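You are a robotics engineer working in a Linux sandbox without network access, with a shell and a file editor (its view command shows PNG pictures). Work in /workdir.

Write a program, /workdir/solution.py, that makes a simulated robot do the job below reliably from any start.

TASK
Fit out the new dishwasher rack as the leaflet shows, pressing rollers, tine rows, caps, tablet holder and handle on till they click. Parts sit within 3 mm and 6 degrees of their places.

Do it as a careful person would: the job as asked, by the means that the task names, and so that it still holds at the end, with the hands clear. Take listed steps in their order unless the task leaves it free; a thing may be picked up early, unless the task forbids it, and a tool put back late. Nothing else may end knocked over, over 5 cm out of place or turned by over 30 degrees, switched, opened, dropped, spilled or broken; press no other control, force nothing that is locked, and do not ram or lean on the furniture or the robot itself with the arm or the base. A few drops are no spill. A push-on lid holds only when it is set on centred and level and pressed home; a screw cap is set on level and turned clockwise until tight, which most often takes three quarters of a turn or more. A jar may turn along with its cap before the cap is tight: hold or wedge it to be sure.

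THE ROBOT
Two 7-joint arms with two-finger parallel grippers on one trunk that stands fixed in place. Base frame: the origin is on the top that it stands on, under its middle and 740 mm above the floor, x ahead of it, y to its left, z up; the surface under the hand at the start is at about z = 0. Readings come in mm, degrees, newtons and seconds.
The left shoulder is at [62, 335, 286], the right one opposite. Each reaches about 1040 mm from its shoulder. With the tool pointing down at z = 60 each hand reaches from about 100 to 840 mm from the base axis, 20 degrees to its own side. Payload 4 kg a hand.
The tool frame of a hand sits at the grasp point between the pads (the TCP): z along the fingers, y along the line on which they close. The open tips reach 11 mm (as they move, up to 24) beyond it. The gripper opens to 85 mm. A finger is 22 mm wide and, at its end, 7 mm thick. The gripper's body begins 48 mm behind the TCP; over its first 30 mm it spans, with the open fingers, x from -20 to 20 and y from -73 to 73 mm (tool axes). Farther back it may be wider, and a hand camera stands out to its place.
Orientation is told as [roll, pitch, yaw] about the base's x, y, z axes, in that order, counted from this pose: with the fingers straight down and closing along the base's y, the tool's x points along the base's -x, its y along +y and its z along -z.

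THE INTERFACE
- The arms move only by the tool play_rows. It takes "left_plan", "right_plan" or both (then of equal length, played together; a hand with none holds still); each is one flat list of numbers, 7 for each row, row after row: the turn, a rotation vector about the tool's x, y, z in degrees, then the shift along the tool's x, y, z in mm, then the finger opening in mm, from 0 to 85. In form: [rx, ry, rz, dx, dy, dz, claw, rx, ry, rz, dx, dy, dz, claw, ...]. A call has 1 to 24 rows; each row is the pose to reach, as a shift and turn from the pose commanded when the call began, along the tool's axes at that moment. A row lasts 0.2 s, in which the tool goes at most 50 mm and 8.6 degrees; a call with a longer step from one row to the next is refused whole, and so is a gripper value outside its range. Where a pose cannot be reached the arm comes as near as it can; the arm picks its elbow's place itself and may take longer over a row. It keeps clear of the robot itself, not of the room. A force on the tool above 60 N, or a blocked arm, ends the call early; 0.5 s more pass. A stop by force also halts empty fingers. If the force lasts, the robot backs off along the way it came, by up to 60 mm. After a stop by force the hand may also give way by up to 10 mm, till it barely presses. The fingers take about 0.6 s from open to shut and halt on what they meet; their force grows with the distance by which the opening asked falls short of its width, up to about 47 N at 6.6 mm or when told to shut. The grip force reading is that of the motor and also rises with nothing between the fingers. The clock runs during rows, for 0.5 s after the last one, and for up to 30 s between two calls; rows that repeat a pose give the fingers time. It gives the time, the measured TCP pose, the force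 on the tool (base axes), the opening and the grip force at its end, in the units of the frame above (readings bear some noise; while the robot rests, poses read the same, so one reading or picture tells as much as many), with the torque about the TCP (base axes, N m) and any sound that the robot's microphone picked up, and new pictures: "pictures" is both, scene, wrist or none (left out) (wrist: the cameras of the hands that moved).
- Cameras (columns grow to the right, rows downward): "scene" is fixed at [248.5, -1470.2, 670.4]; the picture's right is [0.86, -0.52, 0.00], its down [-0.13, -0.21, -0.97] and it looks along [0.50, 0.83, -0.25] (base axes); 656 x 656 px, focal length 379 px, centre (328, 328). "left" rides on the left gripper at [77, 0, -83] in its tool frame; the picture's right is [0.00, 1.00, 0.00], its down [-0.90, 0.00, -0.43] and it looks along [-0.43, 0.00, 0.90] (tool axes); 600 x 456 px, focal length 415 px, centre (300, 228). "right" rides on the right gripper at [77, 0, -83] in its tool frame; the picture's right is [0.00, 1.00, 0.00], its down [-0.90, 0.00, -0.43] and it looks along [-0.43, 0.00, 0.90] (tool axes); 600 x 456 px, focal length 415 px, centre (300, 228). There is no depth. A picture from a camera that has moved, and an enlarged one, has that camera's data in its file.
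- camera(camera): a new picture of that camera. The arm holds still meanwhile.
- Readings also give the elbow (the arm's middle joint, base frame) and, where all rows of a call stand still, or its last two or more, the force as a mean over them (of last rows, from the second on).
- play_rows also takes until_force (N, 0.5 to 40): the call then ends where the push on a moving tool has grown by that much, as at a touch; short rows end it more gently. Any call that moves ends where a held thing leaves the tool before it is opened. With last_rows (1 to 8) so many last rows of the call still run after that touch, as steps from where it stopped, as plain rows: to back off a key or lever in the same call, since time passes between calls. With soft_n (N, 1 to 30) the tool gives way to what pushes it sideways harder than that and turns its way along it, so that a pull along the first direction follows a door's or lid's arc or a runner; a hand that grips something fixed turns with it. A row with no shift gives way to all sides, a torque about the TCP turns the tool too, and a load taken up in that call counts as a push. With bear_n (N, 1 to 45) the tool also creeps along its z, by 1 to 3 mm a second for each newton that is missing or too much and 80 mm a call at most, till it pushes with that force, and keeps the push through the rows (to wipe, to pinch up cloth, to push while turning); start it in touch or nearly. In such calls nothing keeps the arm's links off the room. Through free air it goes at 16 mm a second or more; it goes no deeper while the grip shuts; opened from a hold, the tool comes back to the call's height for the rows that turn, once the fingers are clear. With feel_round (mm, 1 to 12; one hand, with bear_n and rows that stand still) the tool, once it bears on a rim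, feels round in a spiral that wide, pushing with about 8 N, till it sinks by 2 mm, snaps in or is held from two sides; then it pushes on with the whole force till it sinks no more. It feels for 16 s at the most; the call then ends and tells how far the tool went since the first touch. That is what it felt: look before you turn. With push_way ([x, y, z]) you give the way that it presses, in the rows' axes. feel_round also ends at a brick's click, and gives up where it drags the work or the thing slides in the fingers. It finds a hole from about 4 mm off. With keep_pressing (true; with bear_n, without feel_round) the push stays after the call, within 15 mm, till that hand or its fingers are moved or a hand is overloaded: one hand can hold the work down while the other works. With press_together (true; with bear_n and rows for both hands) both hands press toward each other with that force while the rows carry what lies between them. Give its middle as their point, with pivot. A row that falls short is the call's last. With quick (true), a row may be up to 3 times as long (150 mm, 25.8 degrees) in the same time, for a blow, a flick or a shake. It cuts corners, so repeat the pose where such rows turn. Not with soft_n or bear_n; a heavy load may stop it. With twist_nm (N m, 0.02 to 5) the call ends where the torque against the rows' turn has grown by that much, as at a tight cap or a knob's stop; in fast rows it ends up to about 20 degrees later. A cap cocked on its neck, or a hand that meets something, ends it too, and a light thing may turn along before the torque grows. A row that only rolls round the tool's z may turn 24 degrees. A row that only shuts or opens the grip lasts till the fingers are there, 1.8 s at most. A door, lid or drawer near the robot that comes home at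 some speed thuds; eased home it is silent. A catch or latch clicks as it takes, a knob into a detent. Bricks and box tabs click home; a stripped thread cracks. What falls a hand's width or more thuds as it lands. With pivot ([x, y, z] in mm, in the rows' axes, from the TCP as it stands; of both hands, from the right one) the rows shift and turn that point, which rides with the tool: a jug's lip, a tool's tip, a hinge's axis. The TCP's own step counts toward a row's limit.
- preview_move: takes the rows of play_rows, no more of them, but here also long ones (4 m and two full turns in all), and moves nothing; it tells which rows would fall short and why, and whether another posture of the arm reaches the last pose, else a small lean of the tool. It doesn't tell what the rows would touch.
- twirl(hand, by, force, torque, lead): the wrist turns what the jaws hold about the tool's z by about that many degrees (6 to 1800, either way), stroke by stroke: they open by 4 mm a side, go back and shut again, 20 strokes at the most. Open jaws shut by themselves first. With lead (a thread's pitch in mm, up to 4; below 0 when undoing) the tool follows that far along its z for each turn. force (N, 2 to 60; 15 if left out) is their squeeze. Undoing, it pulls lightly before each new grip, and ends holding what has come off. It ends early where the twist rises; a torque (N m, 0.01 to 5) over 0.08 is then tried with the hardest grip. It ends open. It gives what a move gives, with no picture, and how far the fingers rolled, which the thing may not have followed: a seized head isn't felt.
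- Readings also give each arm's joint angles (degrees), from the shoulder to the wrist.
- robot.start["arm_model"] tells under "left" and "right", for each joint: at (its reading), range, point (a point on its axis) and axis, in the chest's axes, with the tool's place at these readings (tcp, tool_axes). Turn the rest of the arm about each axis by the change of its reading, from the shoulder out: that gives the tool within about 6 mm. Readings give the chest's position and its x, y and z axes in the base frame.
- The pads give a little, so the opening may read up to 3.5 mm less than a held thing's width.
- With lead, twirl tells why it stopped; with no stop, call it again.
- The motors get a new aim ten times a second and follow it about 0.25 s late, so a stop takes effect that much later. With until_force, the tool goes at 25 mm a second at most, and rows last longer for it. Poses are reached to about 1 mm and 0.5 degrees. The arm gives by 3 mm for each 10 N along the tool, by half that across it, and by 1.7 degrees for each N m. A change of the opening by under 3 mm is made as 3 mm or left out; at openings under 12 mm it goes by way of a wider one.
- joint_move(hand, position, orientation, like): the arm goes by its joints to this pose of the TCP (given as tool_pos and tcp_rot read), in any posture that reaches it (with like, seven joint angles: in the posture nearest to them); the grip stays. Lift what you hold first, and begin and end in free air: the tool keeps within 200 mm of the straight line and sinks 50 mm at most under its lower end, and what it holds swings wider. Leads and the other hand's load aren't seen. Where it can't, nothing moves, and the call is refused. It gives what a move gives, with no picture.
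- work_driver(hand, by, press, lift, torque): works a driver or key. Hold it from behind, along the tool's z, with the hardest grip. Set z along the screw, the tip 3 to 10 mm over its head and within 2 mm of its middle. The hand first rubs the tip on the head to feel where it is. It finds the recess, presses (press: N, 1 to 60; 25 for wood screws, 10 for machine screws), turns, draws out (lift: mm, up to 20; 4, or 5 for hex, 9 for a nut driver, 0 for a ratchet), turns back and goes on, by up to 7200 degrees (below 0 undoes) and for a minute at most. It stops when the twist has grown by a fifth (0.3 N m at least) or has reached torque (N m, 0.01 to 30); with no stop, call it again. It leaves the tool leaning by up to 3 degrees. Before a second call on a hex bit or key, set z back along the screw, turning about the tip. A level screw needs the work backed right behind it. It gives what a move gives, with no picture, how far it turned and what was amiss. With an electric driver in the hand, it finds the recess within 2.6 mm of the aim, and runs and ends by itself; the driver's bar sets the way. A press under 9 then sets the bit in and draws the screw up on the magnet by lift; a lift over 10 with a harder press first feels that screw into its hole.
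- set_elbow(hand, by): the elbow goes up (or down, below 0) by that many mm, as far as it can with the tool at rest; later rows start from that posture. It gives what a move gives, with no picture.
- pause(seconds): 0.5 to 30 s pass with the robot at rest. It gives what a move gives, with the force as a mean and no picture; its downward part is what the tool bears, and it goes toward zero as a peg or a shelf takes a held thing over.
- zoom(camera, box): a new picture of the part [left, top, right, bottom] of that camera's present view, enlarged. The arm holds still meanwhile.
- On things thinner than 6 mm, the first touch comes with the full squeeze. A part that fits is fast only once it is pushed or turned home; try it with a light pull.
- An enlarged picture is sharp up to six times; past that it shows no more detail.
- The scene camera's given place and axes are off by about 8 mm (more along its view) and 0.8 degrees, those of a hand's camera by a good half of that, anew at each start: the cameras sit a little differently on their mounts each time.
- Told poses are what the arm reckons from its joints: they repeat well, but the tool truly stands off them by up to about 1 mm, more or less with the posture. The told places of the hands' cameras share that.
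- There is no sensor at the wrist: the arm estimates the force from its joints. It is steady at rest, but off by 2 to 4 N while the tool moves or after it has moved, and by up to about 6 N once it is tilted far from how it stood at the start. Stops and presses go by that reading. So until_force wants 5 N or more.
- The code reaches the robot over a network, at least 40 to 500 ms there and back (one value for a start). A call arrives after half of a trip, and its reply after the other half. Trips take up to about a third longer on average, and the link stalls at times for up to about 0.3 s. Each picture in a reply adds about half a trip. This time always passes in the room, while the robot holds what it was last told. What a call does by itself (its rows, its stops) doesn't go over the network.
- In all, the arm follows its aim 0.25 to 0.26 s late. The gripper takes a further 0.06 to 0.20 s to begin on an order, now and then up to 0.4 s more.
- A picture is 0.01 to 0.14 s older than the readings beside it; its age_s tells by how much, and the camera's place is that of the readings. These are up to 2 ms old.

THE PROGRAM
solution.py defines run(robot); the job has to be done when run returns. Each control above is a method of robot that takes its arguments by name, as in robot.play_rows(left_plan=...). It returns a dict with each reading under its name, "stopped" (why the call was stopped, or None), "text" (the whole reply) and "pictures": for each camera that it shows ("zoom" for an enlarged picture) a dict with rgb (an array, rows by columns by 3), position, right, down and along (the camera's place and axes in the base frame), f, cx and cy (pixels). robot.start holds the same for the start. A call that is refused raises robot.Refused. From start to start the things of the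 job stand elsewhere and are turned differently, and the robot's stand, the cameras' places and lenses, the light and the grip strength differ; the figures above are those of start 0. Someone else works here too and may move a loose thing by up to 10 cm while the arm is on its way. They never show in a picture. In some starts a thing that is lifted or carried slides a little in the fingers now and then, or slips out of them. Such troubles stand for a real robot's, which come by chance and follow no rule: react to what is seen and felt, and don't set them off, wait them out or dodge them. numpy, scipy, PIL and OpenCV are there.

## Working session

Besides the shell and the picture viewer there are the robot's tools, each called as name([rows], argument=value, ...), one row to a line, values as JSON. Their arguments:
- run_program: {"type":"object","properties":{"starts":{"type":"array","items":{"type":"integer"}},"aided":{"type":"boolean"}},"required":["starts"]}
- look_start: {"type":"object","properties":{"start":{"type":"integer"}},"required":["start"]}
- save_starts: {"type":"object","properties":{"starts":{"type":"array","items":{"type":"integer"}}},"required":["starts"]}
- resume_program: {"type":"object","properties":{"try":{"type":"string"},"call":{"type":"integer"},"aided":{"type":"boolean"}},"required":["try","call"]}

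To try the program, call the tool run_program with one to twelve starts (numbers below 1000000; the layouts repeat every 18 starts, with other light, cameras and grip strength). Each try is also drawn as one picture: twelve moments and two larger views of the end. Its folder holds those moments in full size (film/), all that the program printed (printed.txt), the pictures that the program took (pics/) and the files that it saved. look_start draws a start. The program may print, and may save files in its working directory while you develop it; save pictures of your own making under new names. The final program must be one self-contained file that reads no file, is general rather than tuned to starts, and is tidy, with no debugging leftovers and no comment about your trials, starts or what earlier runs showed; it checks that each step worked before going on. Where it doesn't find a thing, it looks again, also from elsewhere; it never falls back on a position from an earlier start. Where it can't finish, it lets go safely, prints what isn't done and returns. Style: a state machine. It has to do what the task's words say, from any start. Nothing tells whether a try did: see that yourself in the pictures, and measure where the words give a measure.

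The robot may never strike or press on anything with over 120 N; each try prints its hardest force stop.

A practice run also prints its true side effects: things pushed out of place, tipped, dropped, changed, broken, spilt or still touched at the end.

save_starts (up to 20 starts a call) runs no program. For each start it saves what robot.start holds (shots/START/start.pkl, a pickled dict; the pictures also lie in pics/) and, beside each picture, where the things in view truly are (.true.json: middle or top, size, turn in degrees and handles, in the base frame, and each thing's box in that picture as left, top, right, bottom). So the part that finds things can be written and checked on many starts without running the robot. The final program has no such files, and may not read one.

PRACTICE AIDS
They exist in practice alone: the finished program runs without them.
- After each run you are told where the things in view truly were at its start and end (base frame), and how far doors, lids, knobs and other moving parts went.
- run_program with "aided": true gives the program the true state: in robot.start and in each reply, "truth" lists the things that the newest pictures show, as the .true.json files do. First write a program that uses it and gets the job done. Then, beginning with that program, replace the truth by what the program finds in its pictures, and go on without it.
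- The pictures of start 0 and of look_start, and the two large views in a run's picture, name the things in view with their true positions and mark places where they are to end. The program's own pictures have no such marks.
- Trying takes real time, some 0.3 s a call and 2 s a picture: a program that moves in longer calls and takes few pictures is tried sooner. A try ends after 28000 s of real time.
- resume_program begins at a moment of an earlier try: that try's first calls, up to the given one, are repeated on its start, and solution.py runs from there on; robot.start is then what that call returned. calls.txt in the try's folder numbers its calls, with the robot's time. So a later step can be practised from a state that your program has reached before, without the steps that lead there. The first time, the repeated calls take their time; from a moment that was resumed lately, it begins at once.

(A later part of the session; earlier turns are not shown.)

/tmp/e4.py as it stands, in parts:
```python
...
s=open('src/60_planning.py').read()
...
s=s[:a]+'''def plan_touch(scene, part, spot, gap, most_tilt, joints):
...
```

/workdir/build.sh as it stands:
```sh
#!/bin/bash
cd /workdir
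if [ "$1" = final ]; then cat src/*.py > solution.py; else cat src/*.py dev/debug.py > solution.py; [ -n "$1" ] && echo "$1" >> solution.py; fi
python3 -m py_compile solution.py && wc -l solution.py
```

View /tmp/s.png

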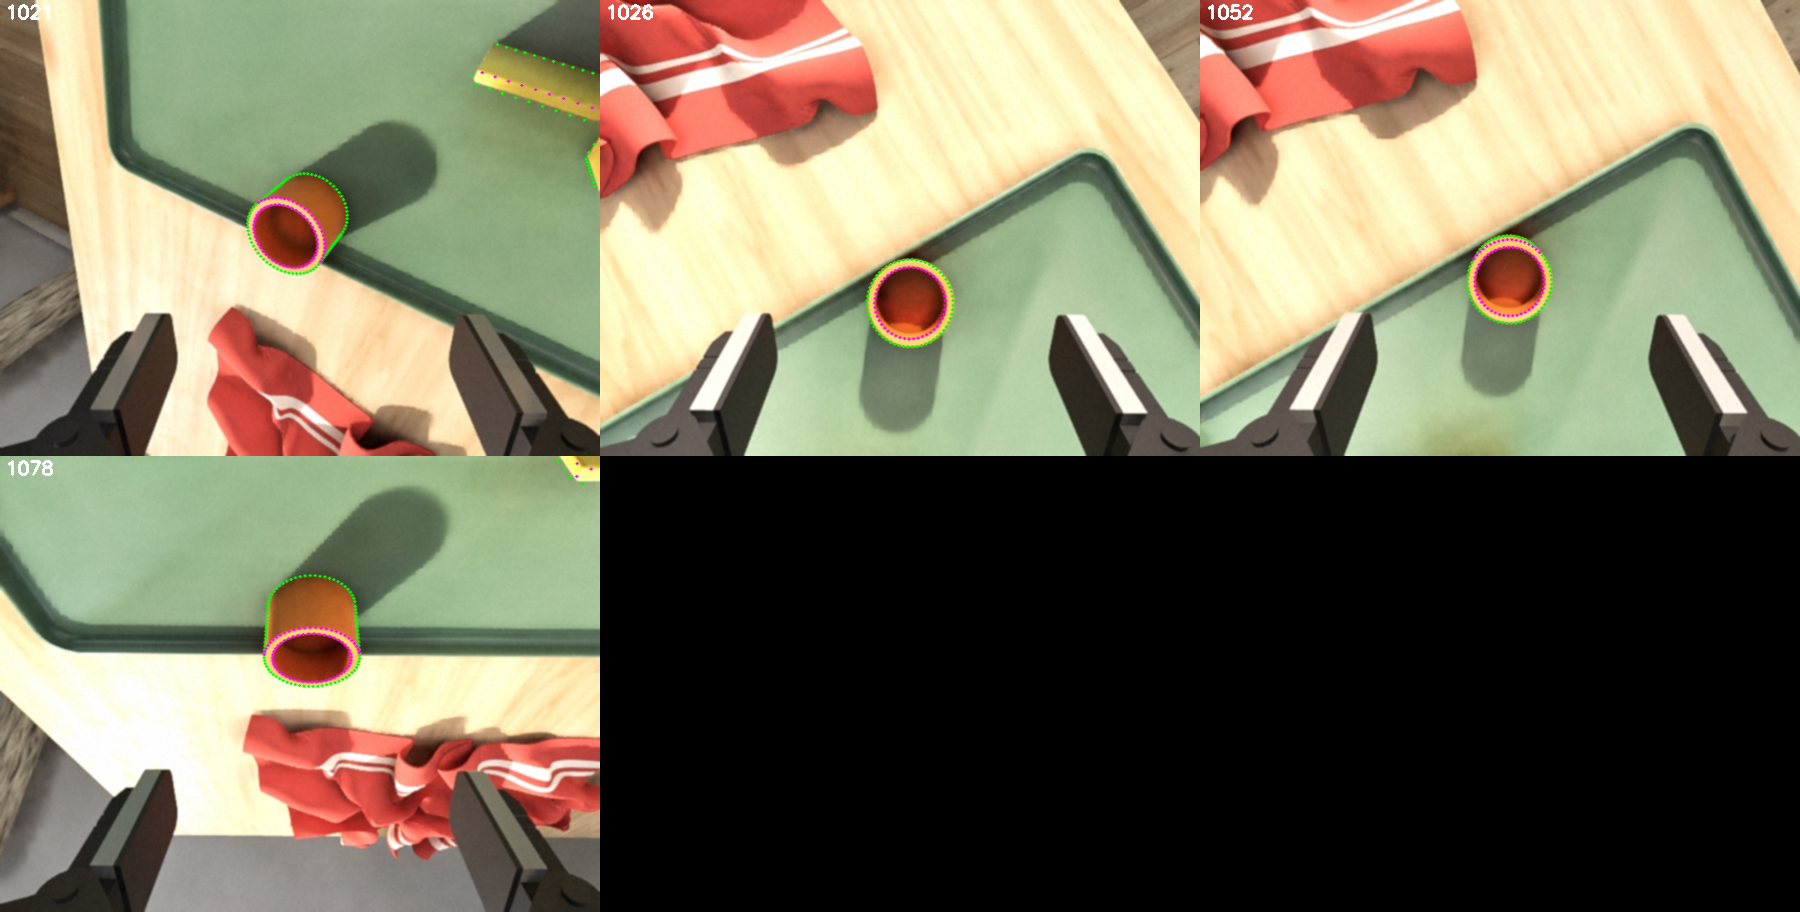

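```bash
cd /workdir && ./build.sh final && grep -n -i "truth\|debug\|open(\|pickle\|imwrite\|STOP\b\|trial\|start [0-9]" solution.py; head -30 solution.py; grep -n "#" solution.py | head -60; cp -r src src_052
```

```text
2309 solution.py
1637:        stop = resting_station(site, kind, rest, spot, [yaw])
1638:        plans = [(best_plan(kind, stop, home, DEAD_END), 0), (best_plan(kind, stop, nearer, DEAD_END), (number - 1) * DEAD_END)]
"""Fits out a dishwasher rack with the left arm, as a state machine.

The hand camera finds the rack and the parts by matching their outlines to models of them. A grasp
planner turns each part upright, sets it on its pegs and presses it home, in the leaflet's order.
Lengths are in mm, angles in degrees, forces in N; a pose is a 4 x 4 matrix.
"""
import copy
import functools
import itertools
import math

import cv2
import numpy as np
from scipy.ndimage import maximum_filter1d
from scipy.spatial.transform import Rotation

X, Y, Z = np.eye(3)


# ---------------------------------------------------------------- geometry

def unit(v):
    v = np.asarray(v, float)
    return v / np.maximum(np.linalg.norm(v, axis=-1, keepdims=True), 1e-9)


def norm(v):
    return float(np.linalg.norm(v))


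20:# ---------------------------------------------------------------- geometry
270:# ---------------------------------------------------------------- what the things look like
485:# ---------------------------------------------------------------- seeing
491:# For each colour: the ranges of log(red / green), log(green / blue) and brightness, each with soft ends.
811:# ---------------------------------------------------------------- finding the large things
893:# ---------------------------------------------------------------- the parts
1049:# ---------------------------------------------------------------- keeping track of the parts
1295:# ---------------------------------------------------------------- the arm
1440:# ---------------------------------------------------------------- planning a part's way
1708:# ---------------------------------------------------------------- moving about and looking
1845:# ---------------------------------------------------------------- the job
1865:    # ------------------------------------------------------------ helpers
1947:    # ------------------------------------------------------------ states: finding things
2041:    # ------------------------------------------------------------ states: moving a part
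2155:    # ------------------------------------------------------------ states: fitting a part
2262:    # ------------------------------------------------------------ states: ending
```

run_program(starts=[147,148,149,150,151,152,153,154,155,156,157,158], aided=false)

```text
start 147: the program ran to its end; ended at 2805 s after 1298 calls; force stops 0; side effects: none; picture: runs/053_start147/film.png
truly, at the start (base frame, mm): wire rack frame middle [463.0, 385.0, 44.0], turned 45.0 degrees; cutlery holder middle [663.0, 529.0, 35.0], turned 45.0 degrees; cutlery divider middle [723.0, 588.0, 45.0], turned 45.0 degrees; tine row middle [371.0, -11.0, 30.0], turned 45.0 degrees; tine row middle [334.0, 26.0, 30.0], turned 45.0 degrees; tine row middle [298.0, 63.0, 30.0], turned 45.0 degrees; tine row middle [261.0, 100.0, 30.0], turned 45.0 degrees; rack handle middle [198.0, 168.0, 13.0], turned 55.0 degrees; roller clip middle [764.0, 410.0, 21.0], turned 45.0 degrees; roller clip middle [803.0, 449.0, 21.0], turned 45.0 degrees; roller clip middle [841.0, 488.0, 21.0], turned 45.0 degrees; roller clip middle [800.0, 708.0, 9.0], turned -143.0 degrees; prong cap middle [451.0, 62.0, 11.0], turned -125.0 degrees; prong cap middle [445.0, 117.0, 11.0], turned -137.0 degrees; prong cap middle [342.0, 190.0, 11.0], turned 80.0 degrees; prong cap middle [281.0, 202.0, 11.0], turned 72.0 degrees
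truly, at the end (base frame, mm): wire rack frame middle [462.0, 383.0, 44.0], turned 45.0 degrees; cutlery holder middle [501.0, 475.0, 41.0], turned 45.0 degrees; cutlery divider middle [501.0, 476.0, 55.0], turned 45.0 degrees; tine row middle [382.0, 399.0, 36.0], turned -135.0 degrees; tine row middle [413.0, 368.0, 36.0], turned 45.0 degrees; tine row middle [445.0, 337.0, 36.0], turned 45.0 degrees; tine row middle [476.0, 306.0, 36.0], turned 45.0 degrees; rack handle middle [535.0, 311.0, 63.0], turned 45.0 degrees; roller clip middle [401.0, 230.0, 19.0], turned 46.0 degrees; roller clip middle [307.0, 322.0, 19.0], turned -133.0 degrees; roller clip middle [614.0, 446.0, 19.0], turned -134.0 degrees; roller clip middle [520.0, 539.0, 19.0], turned 45.0 degrees; prong cap middle [420.0, 491.0, 87.0], turned -61.0 degrees; prong cap middle [396.0, 467.0, 87.0], turned -59.0 degrees; prong cap middle [348.0, 419.0, 87.0], turned 75.0 degrees; prong cap middle [372.0, 443.0, 87.0], turned -30.0 degrees
fitted a roller clip
fitted a roller clip
fitted a roller clip
fitted a roller clip
tine row: it slipped out
fitted a tine row
fitted a tine row
fitted a tine row
fitted a tine row
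fitted a prong cap
fitted a prong cap
fitted a prong cap
fitted a prong cap
fitted a prong cap
fitted a prong cap
fitted a tablet holder
fitted a cutlery holder
fitted a cutlery divider
fitted a handle
the rack is fitted out

start 148: the program ran to its end; ended at 2373 s after 1321 calls; force stops 0; side effects: none; picture: runs/053_start148/film.png
truly, at the start (base frame, mm): wire rack frame middle [517.0, 381.0, 44.0], turned 126.0 degrees; cutlery holder middle [667.0, 516.0, 35.0], turned 45.0 degrees; cutlery divider middle [726.0, 576.0, 45.0], turned 45.0 degrees; tine row middle [371.0, -10.0, 30.0], turned 45.0 degrees; tine row middle [334.0, 26.0, 30.0], turned 45.0 degrees; tine row middle [298.0, 63.0, 30.0], turned 45.0 degrees; tine row middle [237.0, 124.0, 12.0], turned 108.0 degrees; rack handle middle [339.0, 293.0, 9.0], turned -43.0 degrees; roller clip middle [767.0, 397.0, 21.0], turned 45.0 degrees; roller clip middle [806.0, 436.0, 21.0], turned 45.0 degrees; roller clip middle [845.0, 475.0, 21.0], turned 45.0 degrees; roller clip middle [884.0, 514.0, 21.0], turned 45.0 degrees; prong cap middle [467.0, 95.0, 11.0], turned -48.0 degrees; prong cap middle [318.0, 185.0, 11.0], turned -108.0 degrees; prong cap middle [482.0, 72.0, 11.0], turned -144.0 degrees; prong cap middle [415.0, 140.0, 11.0], turned -11.0 degrees
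truly, at the end (base frame, mm): wire rack frame middle [517.0, 381.0, 44.0], turned 126.0 degrees; cutlery holder middle [433.0, 433.0, 41.0], turned -54.0 degrees; cutlery divider middle [432.0, 433.0, 55.0], turned 126.0 degrees; tine row middle [524.0, 331.0, 36.0], turned 126.0 degrees; tine row middle [559.0, 357.0, 36.0], turned 126.0 degrees; tine row middle [595.0, 383.0, 36.0], turned 126.0 degrees; tine row middle [488.0, 305.0, 36.0], turned -54.0 degrees; rack handle middle [599.0, 442.0, 63.0], turned -54.0 degrees; roller clip middle [658.0, 297.0, 19.0], turned 127.0 degrees; roller clip middle [552.0, 218.0, 19.0], turned 126.0 degrees; roller clip middle [478.0, 542.0, 19.0], turned -54.0 degrees; roller clip middle [372.0, 463.0, 19.0], turned -52.0 degrees; prong cap middle [423.0, 330.0, 87.0], turned 96.0 degrees; prong cap middle [503.0, 220.0, 87.0], turned -98.0 degrees; prong cap middle [403.0, 357.0, 87.0], turned -175.0 degrees; prong cap middle [463.0, 275.0, 87.0], turned -114.0 degrees
fitted a roller clip
fitted a roller clip
fitted a roller clip
fitted a roller clip
fitted a tine row
fitted a tine row
fitted a tine row
fitted a tine row
fitted a prong cap
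fitted a prong cap
fitted a prong cap
fitted a prong cap
fitted a prong cap
fitted a prong cap
fitted a tablet holder
fitted a cutlery holder
fitted a cutlery divider
fitted a handle
the rack is fitted out

start 149: the program ran to its end; ended at 2960 s after 1552 calls; force stops 0; side effects: none; picture: runs/053_start149/film.png
truly, at the start (base frame, mm): wire rack frame middle [499.0, 369.0, 44.0], turned -60.0 degrees; cutlery holder middle [650.0, 544.0, 35.0], turned 43.0 degrees; cutlery divider middle [711.0, 601.0, 45.0], turned 43.0 degrees; tine row middle [371.0, -11.0, 30.0], turned 45.0 degrees; tine row middle [334.0, 26.0, 30.0], turned 45.0 degrees; tine row middle [298.0, 63.0, 30.0], turned 45.0 degrees; tine row middle [230.0, 133.0, 13.0], turned 170.0 degrees; rack handle middle [143.0, 198.0, 9.0], turned -133.0 degrees; roller clip middle [747.0, 422.0, 21.0], turned 43.0 degrees; roller clip middle [787.0, 460.0, 21.0], turned 43.0 degrees; roller clip middle [827.0, 498.0, 21.0], turned 43.0 degrees; roller clip middle [897.0, 537.0, 13.0], turned -150.0 degrees; prong cap middle [385.0, 180.0, 11.0], turned 134.0 degrees; prong cap middle [474.0, 134.0, 7.0], turned -41.0 degrees; prong cap middle [424.0, 79.0, 11.0], turned -17.0 degrees; prong cap middle [312.0, 219.0, 11.0], turned 50.0 degrees
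truly, at the end (base frame, mm): wire rack frame middle [501.0, 376.0, 44.0], turned -59.0 degrees; cutlery holder middle [581.0, 318.0, 41.0], turned -59.0 degrees; cutlery divider middle [582.0, 317.0, 55.0], turned -59.0 degrees; tine row middle [498.0, 427.0, 36.0], turned -59.0 degrees; tine row middle [461.0, 405.0, 36.0], turned -59.0 degrees; tine row middle [423.0, 382.0, 36.0], turned -59.0 degrees; tine row middle [536.0, 450.0, 36.0], turned 121.0 degrees; rack handle middle [412.0, 323.0, 63.0], turned 121.0 degrees; roller clip middle [368.0, 474.0, 19.0], turned -59.0 degrees; roller clip middle [481.0, 542.0, 19.0], turned -57.0 degrees; roller clip middle [524.0, 213.0, 19.0], turned 121.0 degrees; roller clip middle [637.0, 281.0, 19.0], turned -59.0 degrees; prong cap middle [582.0, 448.0, 87.0], turned -133.0 degrees; prong cap middle [616.0, 389.0, 87.0], turned -148.0 degrees; prong cap middle [599.0, 418.0, 87.0], turned -149.0 degrees; prong cap middle [564.0, 477.0, 87.0], turned -149.0 degrees
roller clip: it did not go on its seat
fitted a roller clip
roller clip: it is not where it was seen
fitted a roller clip
fitted a roller clip
roller clip: no way to take it was found
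roller clip: it did not go on its seat
fitted a roller clip
fitted a tine row
fitted a tine row
fitted a tine row
fitted a tine row
fitted a prong cap
prong cap: no way to take it was found
fitted a prong cap
fitted a prong cap
fitted a prong cap
fitted a prong cap
fitted a prong cap
fitted a tablet holder
fitted a cutlery holder
fitted a cutlery divider
fitted a handle
the rack is fitted out

start 150: the program ran to its end; ended at 2858 s after 1371 calls; force stops 0; side effects: none; picture: runs/053_start150/film.png
truly, at the start (base frame, mm): wire rack frame middle [483.0, 329.0, 44.0], turned 123.0 degrees; cutlery holder middle [640.0, 540.0, 35.0], turned 46.0 degrees; cutlery divider middle [699.0, 600.0, 45.0], turned 46.0 degrees; tine row middle [365.0, 1.0, 30.0], turned 46.0 degrees; tine row middle [328.0, 37.0, 30.0], turned 46.0 degrees; tine row middle [290.0, 73.0, 30.0], turned 46.0 degrees; tine row middle [252.0, 109.0, 30.0], turned 46.0 degrees; rack handle middle [133.0, 210.0, 9.0], turned 6.0 degrees; roller clip middle [741.0, 423.0, 21.0], turned 46.0 degrees; roller clip middle [780.0, 462.0, 21.0], turned 46.0 degrees; roller clip middle [818.0, 501.0, 21.0], turned 46.0 degrees; roller clip middle [790.0, 587.0, 13.0], turned -60.0 degrees; prong cap middle [381.0, 172.0, 11.0], turned -96.0 degrees; prong cap middle [437.0, 65.0, 11.0], turned -19.0 degrees; prong cap middle [406.0, 108.0, 11.0], turned 28.0 degrees; prong cap middle [270.0, 255.0, 11.0], turned -50.0 degrees
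truly, at the end (base frame, mm): wire rack frame middle [488.0, 330.0, 44.0], turned 124.0 degrees; cutlery holder middle [406.0, 385.0, 41.0], turned -56.0 degrees; cutlery divider middle [405.0, 385.0, 55.0], turned 124.0 degrees; tine row middle [457.0, 255.0, 36.0], turned -56.0 degrees; tine row middle [493.0, 279.0, 36.0], turned 124.0 degrees; tine row middle [530.0, 304.0, 36.0], turned 124.0 degrees; tine row middle [566.0, 328.0, 36.0], turned 124.0 degrees; rack handle middle [573.0, 387.0, 63.0], turned 124.0 degrees; roller clip middle [626.0, 239.0, 19.0], turned 124.0 degrees; roller clip middle [516.0, 166.0, 19.0], turned 124.0 degrees; roller clip middle [456.0, 492.0, 19.0], turned -56.0 degrees; roller clip middle [347.0, 418.0, 19.0], turned 124.0 degrees; prong cap middle [411.0, 254.0, 87.0], turned 93.0 degrees; prong cap middle [373.0, 311.0, 87.0], turned 62.0 degrees; prong cap middle [392.0, 282.0, 87.0], turned 32.0 degrees; prong cap middle [449.0, 198.0, 87.0], turned 64.0 degrees
fitted a roller clip
fitted a roller clip
fitted a roller clip
fitted a roller clip
fitted a tine row
fitted a tine row
fitted a tine row
fitted a tine row
fitted a prong cap
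fitted a prong cap
fitted a prong cap
fitted a prong cap
fitted a prong cap
fitted a prong cap
fitted a tablet holder
cutlery holder: it did not go on its seat
fitted a cutlery holder
fitted a cutlery divider
fitted a handle
the rack is fitted out

start 151: the program ran to its end; ended at 2290 s after 1123 calls; force stops 1, the hardest at 60 N; side effects: none; picture: runs/053_start151/film.png
truly, at the start (base frame, mm): wire rack frame middle [459.0, 400.0, 44.0], turned 41.0 degrees; cutlery holder middle [663.0, 529.0, 35.0], turned 45.0 degrees; cutlery divider middle [722.0, 589.0, 45.0], turned 45.0 degrees; tine row middle [371.0, -10.0, 30.0], turned 45.0 degrees; tine row middle [334.0, 26.0, 30.0], turned 45.0 degrees; tine row middle [298.0, 63.0, 30.0], turned 45.0 degrees; tine row middle [261.0, 100.0, 30.0], turned 45.0 degrees; rack handle middle [198.0, 127.0, 15.0], turned 45.0 degrees; roller clip middle [764.0, 410.0, 21.0], turned 45.0 degrees; roller clip middle [802.0, 449.0, 21.0], turned 45.0 degrees; roller clip middle [841.0, 488.0, 21.0], turned 45.0 degrees; roller clip middle [965.0, 544.0, 9.0], turned 60.0 degrees; prong cap middle [460.0, 95.0, 11.0], turned 168.0 degrees; prong cap middle [423.0, 134.0, 11.0], turned -93.0 degrees; prong cap middle [272.0, 173.0, 11.0], turned -123.0 degrees; prong cap middle [297.0, 298.0, 7.0], turned 46.0 degrees
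truly, at the end (base frame, mm): wire rack frame middle [460.0, 400.0, 44.0], turned 41.0 degrees; cutlery holder middle [507.0, 489.0, 41.0], turned 41.0 degrees; cutlery divider middle [508.0, 489.0, 55.0], turned 41.0 degrees; tine row middle [382.0, 422.0, 36.0], turned -139.0 degrees; tine row middle [411.0, 389.0, 36.0], turned -139.0 degrees; tine row middle [439.0, 355.0, 36.0], turned -139.0 degrees; tine row middle [468.0, 322.0, 36.0], turned 41.0 degrees; rack handle middle [527.0, 322.0, 63.0], turned 41.0 degrees; roller clip middle [301.0, 352.0, 19.0], turned -140.0 degrees; roller clip middle [617.0, 450.0, 19.0], turned -139.0 degrees; roller clip middle [531.0, 550.0, 19.0], turned 40.0 degrees; prong cap middle [402.0, 489.0, 87.0], turned -65.0 degrees; prong cap middle [376.0, 467.0, 87.0], turned -38.0 degrees; prong cap middle [428.0, 512.0, 87.0], turned -62.0 degrees; tablet holder middle [569.0, 414.0, 24.0], turned 82.0 degrees; leaflet middle [261.0, 550.0, 133.0], turned 46.0 degrees
fitted a roller clip
fitted a roller clip
fitted a roller clip
fitted a roller clip
fitted a tine row
fitted a tine row
fitted a tine row
fitted a tine row
fitted a prong cap
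fitted a prong cap
fitted a prong cap
fitted a prong cap
fitted a prong cap
fitted a prong cap
fitted a tablet holder
fitted a cutlery holder
fitted a cutlery divider
fitted a handle
the rack is fitted out

start 152: the program ran to its end; ended at 2588 s after 1282 calls; force stops 0; side effects: none; picture: runs/053_start152/film.png
truly, at the start (base frame, mm): wire rack frame middle [528.0, 311.0, 44.0], turned 124.0 degrees; cutlery holder middle [630.0, 514.0, 35.0], turned 49.0 degrees; cutlery divider middle [685.0, 577.0, 45.0], turned 49.0 degrees; tine row middle [366.0, 1.0, 30.0], turned 49.0 degrees; tine row middle [327.0, 35.0, 30.0], turned 49.0 degrees; tine row middle [287.0, 69.0, 30.0], turned 49.0 degrees; tine row middle [248.0, 103.0, 30.0], turned 49.0 degrees; rack handle middle [224.0, 138.0, 13.0], turned -119.0 degrees; roller clip middle [738.0, 402.0, 21.0], turned 49.0 degrees; roller clip middle [774.0, 444.0, 21.0], turned 49.0 degrees; roller clip middle [810.0, 485.0, 21.0], turned 49.0 degrees; roller clip middle [804.0, 708.0, 9.0], turned -109.0 degrees; prong cap middle [455.0, 108.0, 11.0], turned 151.0 degrees; prong cap middle [277.0, 189.0, 11.0], turned -106.0 degrees; prong cap middle [373.0, 175.0, 11.0], turned 7.0 degrees; prong cap middle [290.0, 232.0, 11.0], turned -61.0 degrees
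truly, at the end (base frame, mm): wire rack frame middle [530.0, 313.0, 44.0], turned 124.0 degrees; cutlery holder middle [447.0, 367.0, 41.0], turned -56.0 degrees; cutlery divider middle [445.0, 368.0, 55.0], turned 124.0 degrees; tine row middle [499.0, 237.0, 36.0], turned -56.0 degrees; tine row middle [535.0, 262.0, 36.0], turned 124.0 degrees; tine row middle [571.0, 287.0, 36.0], turned 124.0 degrees; tine row middle [608.0, 311.0, 36.0], turned 124.0 degrees; rack handle middle [615.0, 371.0, 63.0], turned 124.0 degrees; roller clip middle [668.0, 223.0, 19.0], turned 124.0 degrees; roller clip middle [559.0, 149.0, 19.0], turned 125.0 degrees; roller clip middle [497.0, 474.0, 19.0], turned -56.0 degrees; roller clip middle [388.0, 400.0, 19.0], turned 124.0 degrees; prong cap middle [415.0, 293.0, 87.0], turned 94.0 degrees; prong cap middle [453.0, 237.0, 87.0], turned 109.0 degrees; prong cap middle [434.0, 265.0, 88.0], turned 63.0 degrees; prong cap middle [472.0, 208.0, 87.0], turned 139.0 degrees
fitted a roller clip
fitted a roller clip
roller clip: it did not go on its seat
fitted a roller clip
roller clip: it did not go on its seat
fitted a roller clip
fitted a tine row
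fitted a tine row
fitted a tine row
fitted a tine row
fitted a prong cap
fitted a prong cap
fitted a prong cap
fitted a prong cap
fitted a prong cap
fitted a prong cap
fitted a tablet holder
fitted a cutlery holder
fitted a cutlery divider
fitted a handle
the rack is fitted out

start 153: the program ran to its end; ended at 2161 s after 1186 calls; force stops 0; side effects: none; picture: runs/053_start153/film.png
truly, at the start (base frame, mm): wire rack frame middle [452.0, 397.0, 44.0], turned 38.0 degrees; cutlery holder middle [663.0, 529.0, 35.0], turned 45.0 degrees; cutlery divider middle [722.0, 589.0, 45.0], turned 45.0 degrees; tine row middle [371.0, -10.0, 30.0], turned 45.0 degrees; tine row middle [334.0, 26.0, 30.0], turned 45.0 degrees; tine row middle [298.0, 63.0, 30.0], turned 45.0 degrees; tine row middle [261.0, 100.0, 30.0], turned 45.0 degrees; rack handle middle [198.0, 127.0, 15.0], turned 45.0 degrees; roller clip middle [764.0, 410.0, 21.0], turned 45.0 degrees; roller clip middle [802.0, 449.0, 21.0], turned 45.0 degrees; roller clip middle [841.0, 488.0, 21.0], turned 45.0 degrees; roller clip middle [908.0, 501.0, 13.0], turned 108.0 degrees; prong cap middle [450.0, 143.0, 7.0], turned 122.0 degrees; prong cap middle [277.0, 176.0, 11.0], turned 78.0 degrees; prong cap middle [378.0, 145.0, 14.0], turned 45.0 degrees; prong cap middle [397.0, 109.0, 11.0], turned -62.0 degrees
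truly, at the end (base frame, mm): wire rack frame middle [451.0, 397.0, 44.0], turned 38.0 degrees; cutlery holder middle [501.0, 483.0, 41.0], turned 38.0 degrees; cutlery divider middle [501.0, 484.0, 55.0], turned 38.0 degrees; tine row middle [374.0, 423.0, 36.0], turned -142.0 degrees; tine row middle [401.0, 388.0, 36.0], turned -142.0 degrees; tine row middle [428.0, 354.0, 36.0], turned -142.0 degrees; tine row middle [455.0, 319.0, 36.0], turned 38.0 degrees; rack handle middle [515.0, 316.0, 63.0], turned 38.0 degrees; roller clip middle [371.0, 253.0, 19.0], turned 38.0 degrees; roller clip middle [290.0, 357.0, 19.0], turned -142.0 degrees; roller clip middle [610.0, 440.0, 19.0], turned 38.0 degrees; roller clip middle [529.0, 544.0, 19.0], turned 38.0 degrees; prong cap middle [424.0, 510.0, 88.0], turned 25.0 degrees; prong cap middle [370.0, 468.0, 87.0], turned -68.0 degrees; prong cap middle [397.0, 489.0, 87.0], turned -37.0 degrees; tablet holder middle [561.0, 407.0, 24.0], turned -157.0 degrees
fitted a roller clip
fitted a roller clip
fitted a roller clip
fitted a roller clip
fitted a tine row
fitted a tine row
fitted a tine row
fitted a tine row
fitted a prong cap
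fitted a prong cap
fitted a prong cap
fitted a prong cap
fitted a prong cap
fitted a prong cap
fitted a tablet holder
fitted a cutlery holder
fitted a cutlery divider
fitted a handle
the rack is fitted out

start 154: the program ran to its end; ended at 1558 s after 682 calls; force stops 0; side effects: rk roller3 is still touched; picture: runs/053_start154/film.png
truly, at the start (base frame, mm): wire rack frame middle [501.0, 337.0, 44.0], turned 49.0 degrees; cutlery holder middle [657.0, 528.0, 35.0], turned 46.0 degrees; cutlery divider middle [715.0, 589.0, 45.0], turned 46.0 degrees; tine row middle [371.0, -10.0, 30.0], turned 45.0 degrees; tine row middle [334.0, 26.0, 30.0], turned 45.0 degrees; tine row middle [298.0, 63.0, 30.0], turned 45.0 degrees; tine row middle [261.0, 100.0, 30.0], turned 45.0 degrees; rack handle middle [198.0, 127.0, 15.0], turned 45.0 degrees; roller clip middle [759.0, 411.0, 21.0], turned 46.0 degrees; roller clip middle [797.0, 451.0, 21.0], turned 46.0 degrees; roller clip middle [836.0, 490.0, 21.0], turned 46.0 degrees; roller clip middle [921.0, 595.0, 9.0], turned -102.0 degrees; prong cap middle [374.0, 141.0, 11.0], turned -139.0 degrees; prong cap middle [302.0, 196.0, 11.0], turned -101.0 degrees; prong cap middle [342.0, 154.0, 11.0], turned -31.0 degrees; prong cap middle [319.0, 240.0, 11.0], turned -154.0 degrees
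truly, at the end (base frame, mm): wire rack frame middle [502.0, 339.0, 44.0], turned 49.0 degrees; cutlery holder middle [711.0, 473.0, 35.0], turned 46.0 degrees; cutlery divider middle [715.0, 589.0, 45.0], turned 46.0 degrees; tine row middle [371.0, -10.0, 30.0], turned 45.0 degrees; tine row middle [334.0, 26.0, 30.0], turned 45.0 degrees; tine row middle [298.0, 63.0, 30.0], turned 45.0 degrees; tine row middle [261.0, 100.0, 30.0], turned 45.0 degrees; rack handle middle [198.0, 127.0, 15.0], turned 45.0 degrees; roller clip middle [450.0, 182.0, 19.0], turned 49.0 degrees; roller clip middle [351.0, 269.0, 19.0], turned 49.0 degrees; roller clip middle [650.0, 411.0, 19.0], turned -131.0 degrees; roller clip middle [766.0, 456.0, 244.0], turned -120.0 degrees; tablet holder middle [860.0, 533.0, 18.0], turned 33.0 degrees; parts tray middle [750.0, 538.0, 6.0], turned 46.0 degrees
fitted a roller clip
fitted a roller clip
roller clip: it slid in the fingers
fitted a roller clip
roller clip: the fingers met something
roller clip: the fingers met something
roller clip: the fingers met something
roller clip: the fingers met something
roller clip: the fingers met something
roller clip: the fingers met something
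roller clip: the fingers met something
roller clip: the fingers met something
roller clip: the fingers met something
roller clip: the fingers met something
roller clip: the way was blocked
roller clip: the way was blocked
roller clip: the way was blocked
roller clip: the way was blocked
roller clip: the way was blocked
roller clip: the way was blocked
roller clip: the way was blocked
roller clip: the way was blocked
roller clip: the way was blocked
roller clip: the way was blocked
roller clip: the way was blocked
stopping: too many setbacks
not fitted: roller clip, tine row, tine row, tine row, tine row, prong cap, prong cap, prong cap, prong cap, prong cap, prong cap, tablet holder, cutlery holder, cutlery divider, handle

start 155: the program ran to its end; ended at 2558 s after 1411 calls; force stops 0; side effects: none; picture: runs/053_start155/film.png
truly, at the start (base frame, mm): wire rack frame middle [535.0, 329.0, 44.0], turned 142.0 degrees; cutlery holder middle [645.0, 532.0, 35.0], turned 40.0 degrees; cutlery divider middle [710.0, 585.0, 45.0], turned 40.0 degrees; tine row middle [371.0, -11.0, 30.0], turned 45.0 degrees; tine row middle [334.0, 26.0, 30.0], turned 45.0 degrees; tine row middle [298.0, 63.0, 30.0], turned 45.0 degrees; tine row middle [261.0, 100.0, 30.0], turned 45.0 degrees; rack handle middle [324.0, 297.0, 9.0], turned -25.0 degrees; roller clip middle [734.0, 404.0, 21.0], turned 40.0 degrees; roller clip middle [776.0, 439.0, 21.0], turned 40.0 degrees; roller clip middle [819.0, 474.0, 21.0], turned 40.0 degrees; roller clip middle [989.0, 564.0, 9.0], turned -176.0 degrees; prong cap middle [421.0, 131.0, 11.0], turned -81.0 degrees; prong cap middle [414.0, 110.0, 14.0], turned 45.0 degrees; prong cap middle [490.0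, 71.0, 11.0], turned 142.0 degrees; prong cap middle [451.0, 110.0, 11.0], turned -140.0 degrees
truly, at the end (base frame, mm): wire rack frame middle [533.0, 329.0, 44.0], turned 142.0 degrees; cutlery holder middle [438.0, 355.0, 41.0], turned 142.0 degrees; cutlery divider middle [438.0, 355.0, 55.0], turned -38.0 degrees; tine row middle [527.0, 248.0, 36.0], turned -38.0 degrees; tine row middle [554.0, 283.0, 36.0], turned 142.0 degrees; tine row middle [581.0, 317.0, 36.0], turned 142.0 degrees; tine row middle [608.0, 352.0, 36.0], turned 142.0 degrees; rack handle middle [596.0, 411.0, 63.0], turned 142.0 degrees; roller clip middle [693.0, 287.0, 19.0], turned 141.0 degrees; roller clip middle [612.0, 182.0, 19.0], turned -38.0 degrees; roller clip middle [452.0, 473.0, 19.0], turned -40.0 degrees; roller clip middle [371.0, 368.0, 19.0], turned 143.0 degrees; prong cap middle [511.0, 212.0, 87.0], turned -128.0 degrees; prong cap middle [565.0, 171.0, 87.0], turned 172.0 degrees; prong cap middle [538.0, 191.0, 87.0], turned 82.0 degrees; prong cap middle [431.0, 275.0, 87.0], turned 68.0 degrees
fitted a roller clip
roller clip: it has moved
roller clip: it is not where it was seen
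fitted a roller clip
fitted a roller clip
fitted a roller clip
fitted a tine row
fitted a tine row
fitted a tine row
fitted a tine row
fitted a prong cap
prong cap: it lies otherwise than it seemed
fitted a prong cap
fitted a prong cap
fitted a prong cap
fitted a prong cap
fitted a prong cap
fitted a tablet holder
fitted a cutlery holder
fitted a cutlery divider
fitted a handle
the rack is fitted out

start 156: the program ran to its end; ended at 3194 s after 1577 calls; force stops 0; side effects: none; picture: runs/053_start156/film.png
truly, at the start (base frame, mm): wire rack frame middle [530.0, 338.0, 44.0], turned 115.0 degrees; cutlery holder middle [663.0, 529.0, 35.0], turned 45.0 degrees; cutlery divider middle [722.0, 589.0, 45.0], turned 45.0 degrees; tine row middle [391.0, -19.0, 30.0], turned 47.0 degrees; tine row middle [353.0, 17.0, 30.0], turned 47.0 degrees; tine row middle [119.0, 173.0, 9.0], turned 40.0 degrees; tine row middle [319.0, 59.0, 12.0], turned -144.0 degrees; rack handle middle [245.0, 114.0, 13.0], turned 42.0 degrees; roller clip middle [764.0, 410.0, 21.0], turned 45.0 degrees; roller clip middle [802.0, 449.0, 21.0], turned 45.0 degrees; roller clip middle [841.0, 488.0, 21.0], turned 45.0 degrees; roller clip middle [901.0, 558.0, 21.0], turned 120.0 degrees; prong cap middle [483.0, 93.0, 11.0], turned -50.0 degrees; prong cap middle [415.0, 132.0, 11.0], turned 108.0 degrees; prong cap middle [279.0, 304.0, 7.0], turned -116.0 degrees; prong cap middle [373.0, 134.0, 11.0], turned 0.0 degrees
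truly, at the end (base frame, mm): wire rack frame middle [531.0, 338.0, 44.0], turned 115.0 degrees; cutlery holder middle [459.0, 405.0, 41.0], turned -65.0 degrees; cutlery divider middle [458.0, 405.0, 55.0], turned 115.0 degrees; tine row middle [568.0, 305.0, 36.0], turned 115.0 degrees; tine row middle [608.0, 324.0, 36.0], turned 115.0 degrees; tine row middle [529.0, 287.0, 36.0], turned 115.0 degrees; tine row middle [489.0, 268.0, 36.0], turned -65.0 degrees; rack handle middle [624.0, 381.0, 63.0], turned 115.0 degrees; roller clip middle [654.0, 227.0, 19.0], turned 115.0 degrees; roller clip middle [534.0, 171.0, 19.0], turned 116.0 degrees; roller clip middle [525.0, 502.0, 19.0], turned -64.0 degrees; roller clip middle [405.0, 446.0, 19.0], turned -64.0 degrees; prong cap middle [415.0, 336.0, 87.0], turned 54.0 degrees; prong cap middle [429.0, 305.0, 87.0], turned 130.0 degrees; prong cap middle [487.0, 182.0, 87.0], turned -95.0 degrees; prong cap middle [444.0, 274.0, 87.0], turned -125.0 degrees
fitted a roller clip
fitted a roller clip
fitted a roller clip
fitted a roller clip
fitted a tine row
fitted a tine row
fitted a tine row
fitted a tine row
fitted a prong cap
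prong cap: the fingers did not close on it
prong cap: it is not where it was seen
fitted a prong cap
fitted a prong cap
fitted a prong cap
fitted a prong cap
fitted a prong cap
fitted a tablet holder
fitted a cutlery holder
fitted a cutlery divider
fitted a handle
the rack is fitted out

start 157: the program ran to its end; ended at 2742 s after 1382 calls; force stops 0; side effects: none; picture: runs/053_start157/film.png
truly, at the start (base frame, mm): wire rack frame middle [503.0, 353.0, 44.0], turned 45.0 degrees; cutlery holder middle [652.0, 539.0, 35.0], turned 45.0 degrees; cutlery divider middle [712.0, 598.0, 45.0], turned 45.0 degrees; tine row middle [371.0, -10.0, 30.0], turned 45.0 degrees; tine row middle [334.0, 26.0, 30.0], turned 45.0 degrees; tine row middle [298.0, 63.0, 30.0], turned 45.0 degrees; tine row middle [265.0, 117.0, 12.0], turned 39.0 degrees; rack handle middle [129.0, 220.0, 9.0], turned -154.0 degrees; roller clip middle [752.0, 420.0, 21.0], turned 45.0 degrees; roller clip middle [791.0, 459.0, 21.0], turned 45.0 degrees; roller clip middle [830.0, 497.0, 21.0], turned 45.0 degrees; prong cap middle [473.0, 71.0, 11.0], turned 74.0 degrees; prong cap middle [283.0, 247.0, 11.0], turned 78.0 degrees; prong cap middle [474.0, 24.0, 7.0], turned -135.0 degrees; prong cap middle [437.0, 99.0, 11.0], turned -49.0 degrees; prong cap middle [373.0, 129.0, 11.0], turned -52.0 degrees
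truly, at the end (base frame, mm): wire rack frame middle [524.0, 303.0, 44.0], turned 45.0 degrees; cutlery holder middle [564.0, 395.0, 41.0], turned 45.0 degrees; cutlery divider middle [564.0, 396.0, 55.0], turned 45.0 degrees; tine row middle [475.0, 289.0, 36.0], turned 45.0 degrees; tine row middle [506.0, 258.0, 36.0], turned 45.0 degrees; tine row middle [537.0, 226.0, 36.0], turned 45.0 degrees; tine row middle [444.0, 320.0, 36.0], turned 45.0 degrees; rack handle middle [597.0, 230.0, 63.0], turned 45.0 degrees; roller clip middle [461.0, 151.0, 19.0], turned 45.0 degrees; roller clip middle [368.0, 245.0, 19.0], turned 45.0 degrees; roller clip middle [677.0, 365.0, 19.0], turned -135.0 degrees; prong cap middle [363.0, 293.0, 87.0], turned -91.0 degrees; tablet holder middle [632.0, 326.0, 24.0], turned -167.0 degrees; parts tray middle [311.0, 92.0, 6.0], turned 45.0 degrees; leaflet middle [281.0, 527.0, 133.0], turned 57.0 degrees
roller clip: the rack or the leaflet was not made out
fitted a roller clip
fitted a roller clip
fitted a roller clip
fitted a roller clip
fitted a tine row
fitted a tine row
fitted a tine row
fitted a tine row
fitted a prong cap
fitted a prong cap
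fitted a prong cap
fitted a prong cap
fitted a prong cap
fitted a prong cap
tablet holder: it has moved
tablet holder: it has moved
fitted a tablet holder
fitted a cutlery holder
fitted a cutlery divider
fitted a handle
the rack is fitted out

start 158: the program ran to its end; ended at 2499 s after 1283 calls; force stops 0; side effects: none; picture: runs/053_start158/film.png
truly, at the start (base frame, mm): wire rack frame middle [469.0, 400.0, 44.0], turned 45.0 degrees; cutlery holder middle [663.0, 529.0, 35.0], turned 45.0 degrees; cutlery divider middle [722.0, 589.0, 45.0], turned 45.0 degrees; tine row middle [363.0, -4.0, 30.0], turned 46.0 degrees; tine row middle [325.0, 33.0, 30.0], turned 46.0 degrees; tine row middle [288.0, 69.0, 30.0], turned 46.0 degrees; tine row middle [228.0, 103.0, 12.0], turned -119.0 degrees; rack handle middle [187.0, 132.0, 15.0], turned 46.0 degrees; roller clip middle [764.0, 410.0, 21.0], turned 45.0 degrees; roller clip middle [802.0, 449.0, 21.0], turned 45.0 degrees; roller clip middle [841.0, 488.0, 21.0], turned 45.0 degrees; roller clip middle [755.0, 708.0, 21.0], turned -11.0 degrees; prong cap middle [475.0, 85.0, 11.0], turned -66.0 degrees; prong cap middle [445.0, 51.0, 11.0], turned -118.0 degrees; prong cap middle [367.0, 152.0, 14.0], turned 46.0 degrees; prong cap middle [435.0, 90.0, 11.0], turned -58.0 degrees
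truly, at the end (base frame, mm): wire rack frame middle [470.0, 399.0, 44.0], turned 44.0 degrees; cutlery holder middle [510.0, 491.0, 41.0], turned 44.0 degrees; cutlery divider middle [510.0, 492.0, 55.0], turned 44.0 degrees; tine row middle [420.0, 385.0, 36.0], turned -136.0 degrees; tine row middle [451.0, 354.0, 36.0], turned 44.0 degrees; tine row middle [482.0, 322.0, 36.0], turned 44.0 degrees; tine row middle [390.0, 417.0, 36.0], turned -136.0 degrees; rack handle middle [541.0, 326.0, 63.0], turned 44.0 degrees; roller clip middle [313.0, 342.0, 19.0], turned -135.0 degrees; roller clip middle [531.0, 554.0, 19.0], turned -136.0 degrees; roller clip middle [623.0, 460.0, 19.0], turned -136.0 degrees; prong cap middle [430.0, 509.0, 87.0], turned -62.0 degrees; prong cap middle [405.0, 485.0, 87.0], turned -149.0 degrees; prong cap middle [381.0, 461.0, 87.0], turned -30.0 degrees; tablet holder middle [577.0, 421.0, 24.0], turned -164.0 degrees; leaflet middle [273.0, 564.0, 133.0], turned 48.0 degrees
roller clip: it did not go on its seat
fitted a roller clip
fitted a roller clip
fitted a roller clip
fitted a roller clip
fitted a tine row
fitted a tine row
fitted a tine row
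fitted a tine row
fitted a prong cap
fitted a prong cap
fitted a prong cap
fitted a prong cap
prong cap: the fingers did not close on it
prong cap: it is not where it was seen
fitted a prong cap
fitted a prong cap
fitted a tablet holder
fitted a cutlery holder
fitted a cutlery divider
fitted a handle
the rack is fitted out
```

```bash
cd /workdir && ls runs/053_start154 && wc -l runs/053_start154/calls.txt && sed -n 1,5p runs/053_start154/calls.txt | cut -c1-300; ls runs/053_start154/pics | grep png | tr '\n' ' '; cmp solution.py runs/053_start154/solution.py && echo same
```

```text
calls.txt
film
film.png
pics
printed.txt
solution.py
672 runs/053_start154/calls.txt
1 5.5 s play_rows
2 7.3 s play_rows
3 11.1 s joint_move
4 14.8 s joint_move
5 15.2 s camera
000_left.png 000_right.png 000_scene.png 007_left.png 011_left.png 014_left.png 018_left.png 022_left.png 027_left.png 029_left.png 033_left.png 040_left.png 047_left.png 052_left.png 066_left.png 068_left.png 081_left.png 092_left.png 098_left.png 121_left.png 129_left.png 137_left.png 151_left.png 153_left.png 163_left.png 171_left.png 176_left.png 199_left.png 205_left.png 211_left.png 222_left.png 226_left.png 228_left.png 242_left.png 252_left.png 261_left.png 289_left.png 293_left.png 298_left.png 311_left.png 321_left.png 329_left.png 335_left.png 346_left.png 353_left.png 360_left.png 370_left.png 377_left.png 384_left.png 394_left.png 402_left.png 408_left.png 418_left.png 426_left.png 432_left.png 444_left.png 451_left.png 457_left.png 468_left.png 475_left.png 481_left.png 492_left.png 499_left.png 505_left.png 517_left.png 524_left.png 530_left.png 543_left.png 550_left.png 556_left.png 568_left.png 575_left.png 580_left.png 591_left.png 601_left.png 606_left.png 611_left.png 628_left.png 631_left.png 639_left.png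 642_left.png 651_left.png 654_left.png 662_left.png 665_left.png 673_left.png 676_left.png 685_left.png 688_left.png 696_left.png 699_left.png 707_left.png 710_left.png 719_left.png 722_left.png 730_left.png 733_left.png same
```

View /workdir/runs/053_start154/film.png

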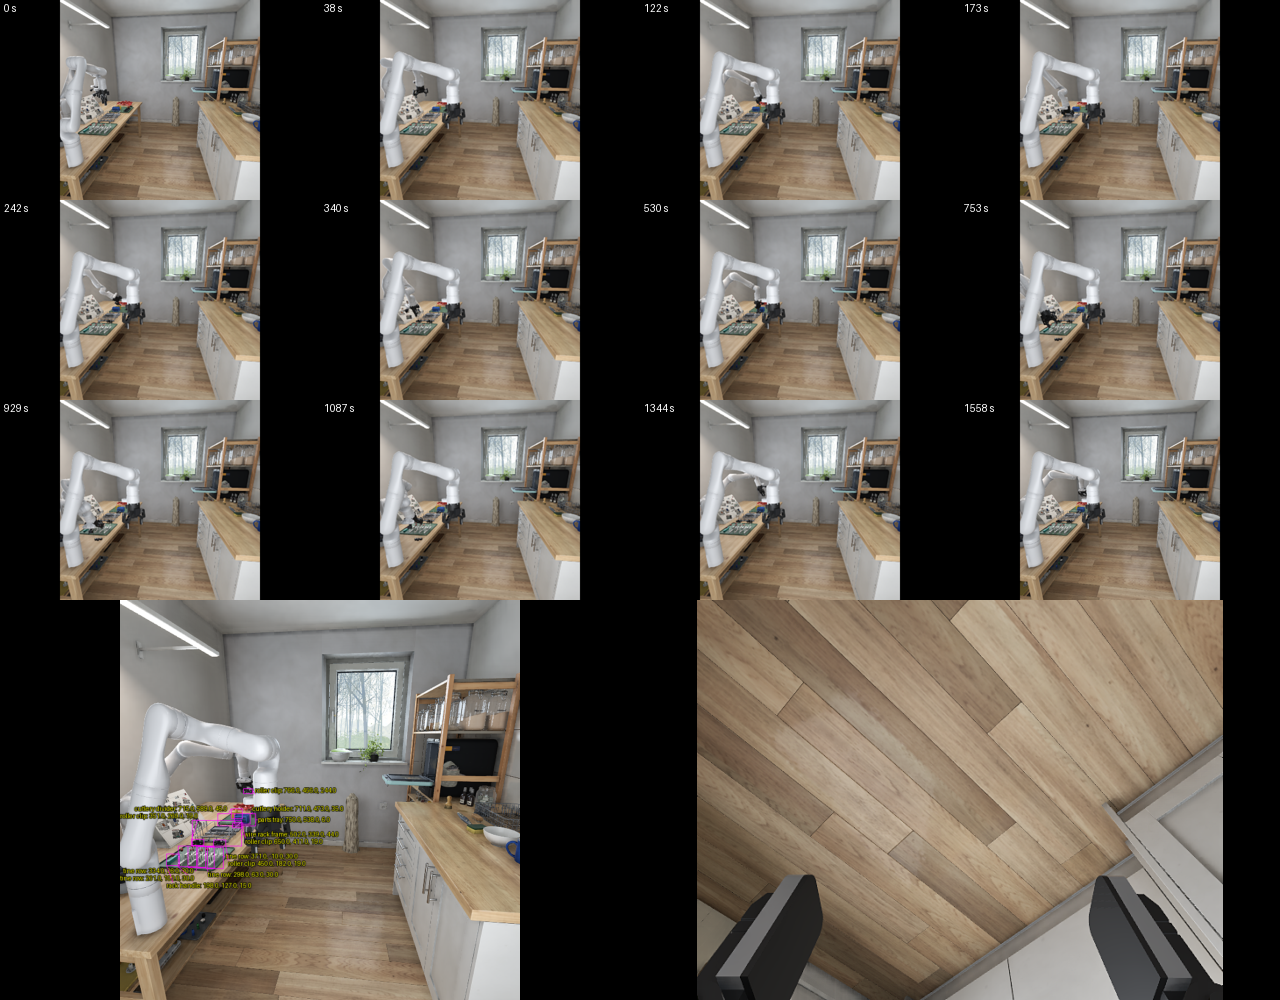

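```bash
cd /workdir && cat > dev/pics.py <<'E'
import sys,cv2,numpy as np
run=sys.argv[1]; ims=[]
for n in sys.argv[2:]:
    im=cv2.imread(f'/workdir/runs/{run}/pics/{int(n):03d}_left.png'); im=cv2.resize(im,(450,342)); cv2.putText(im,n,(5,18),0,.6,(255,255,255),2); ims.append(im)
while len(ims)%4: ims.append(np.zeros_like(ims[0]))
cv2.imwrite('/tmp/s.png',np.vstack([np.hstack(ims[i:i+4]) for i in range(0,len(ims),4)]))
E
python3 dev/pics.py 053_start154 11 293 298 311 321 329 335 346 360 384 408 432 575 580 591 601 606 611 628 631
```

```text
(no output)
```

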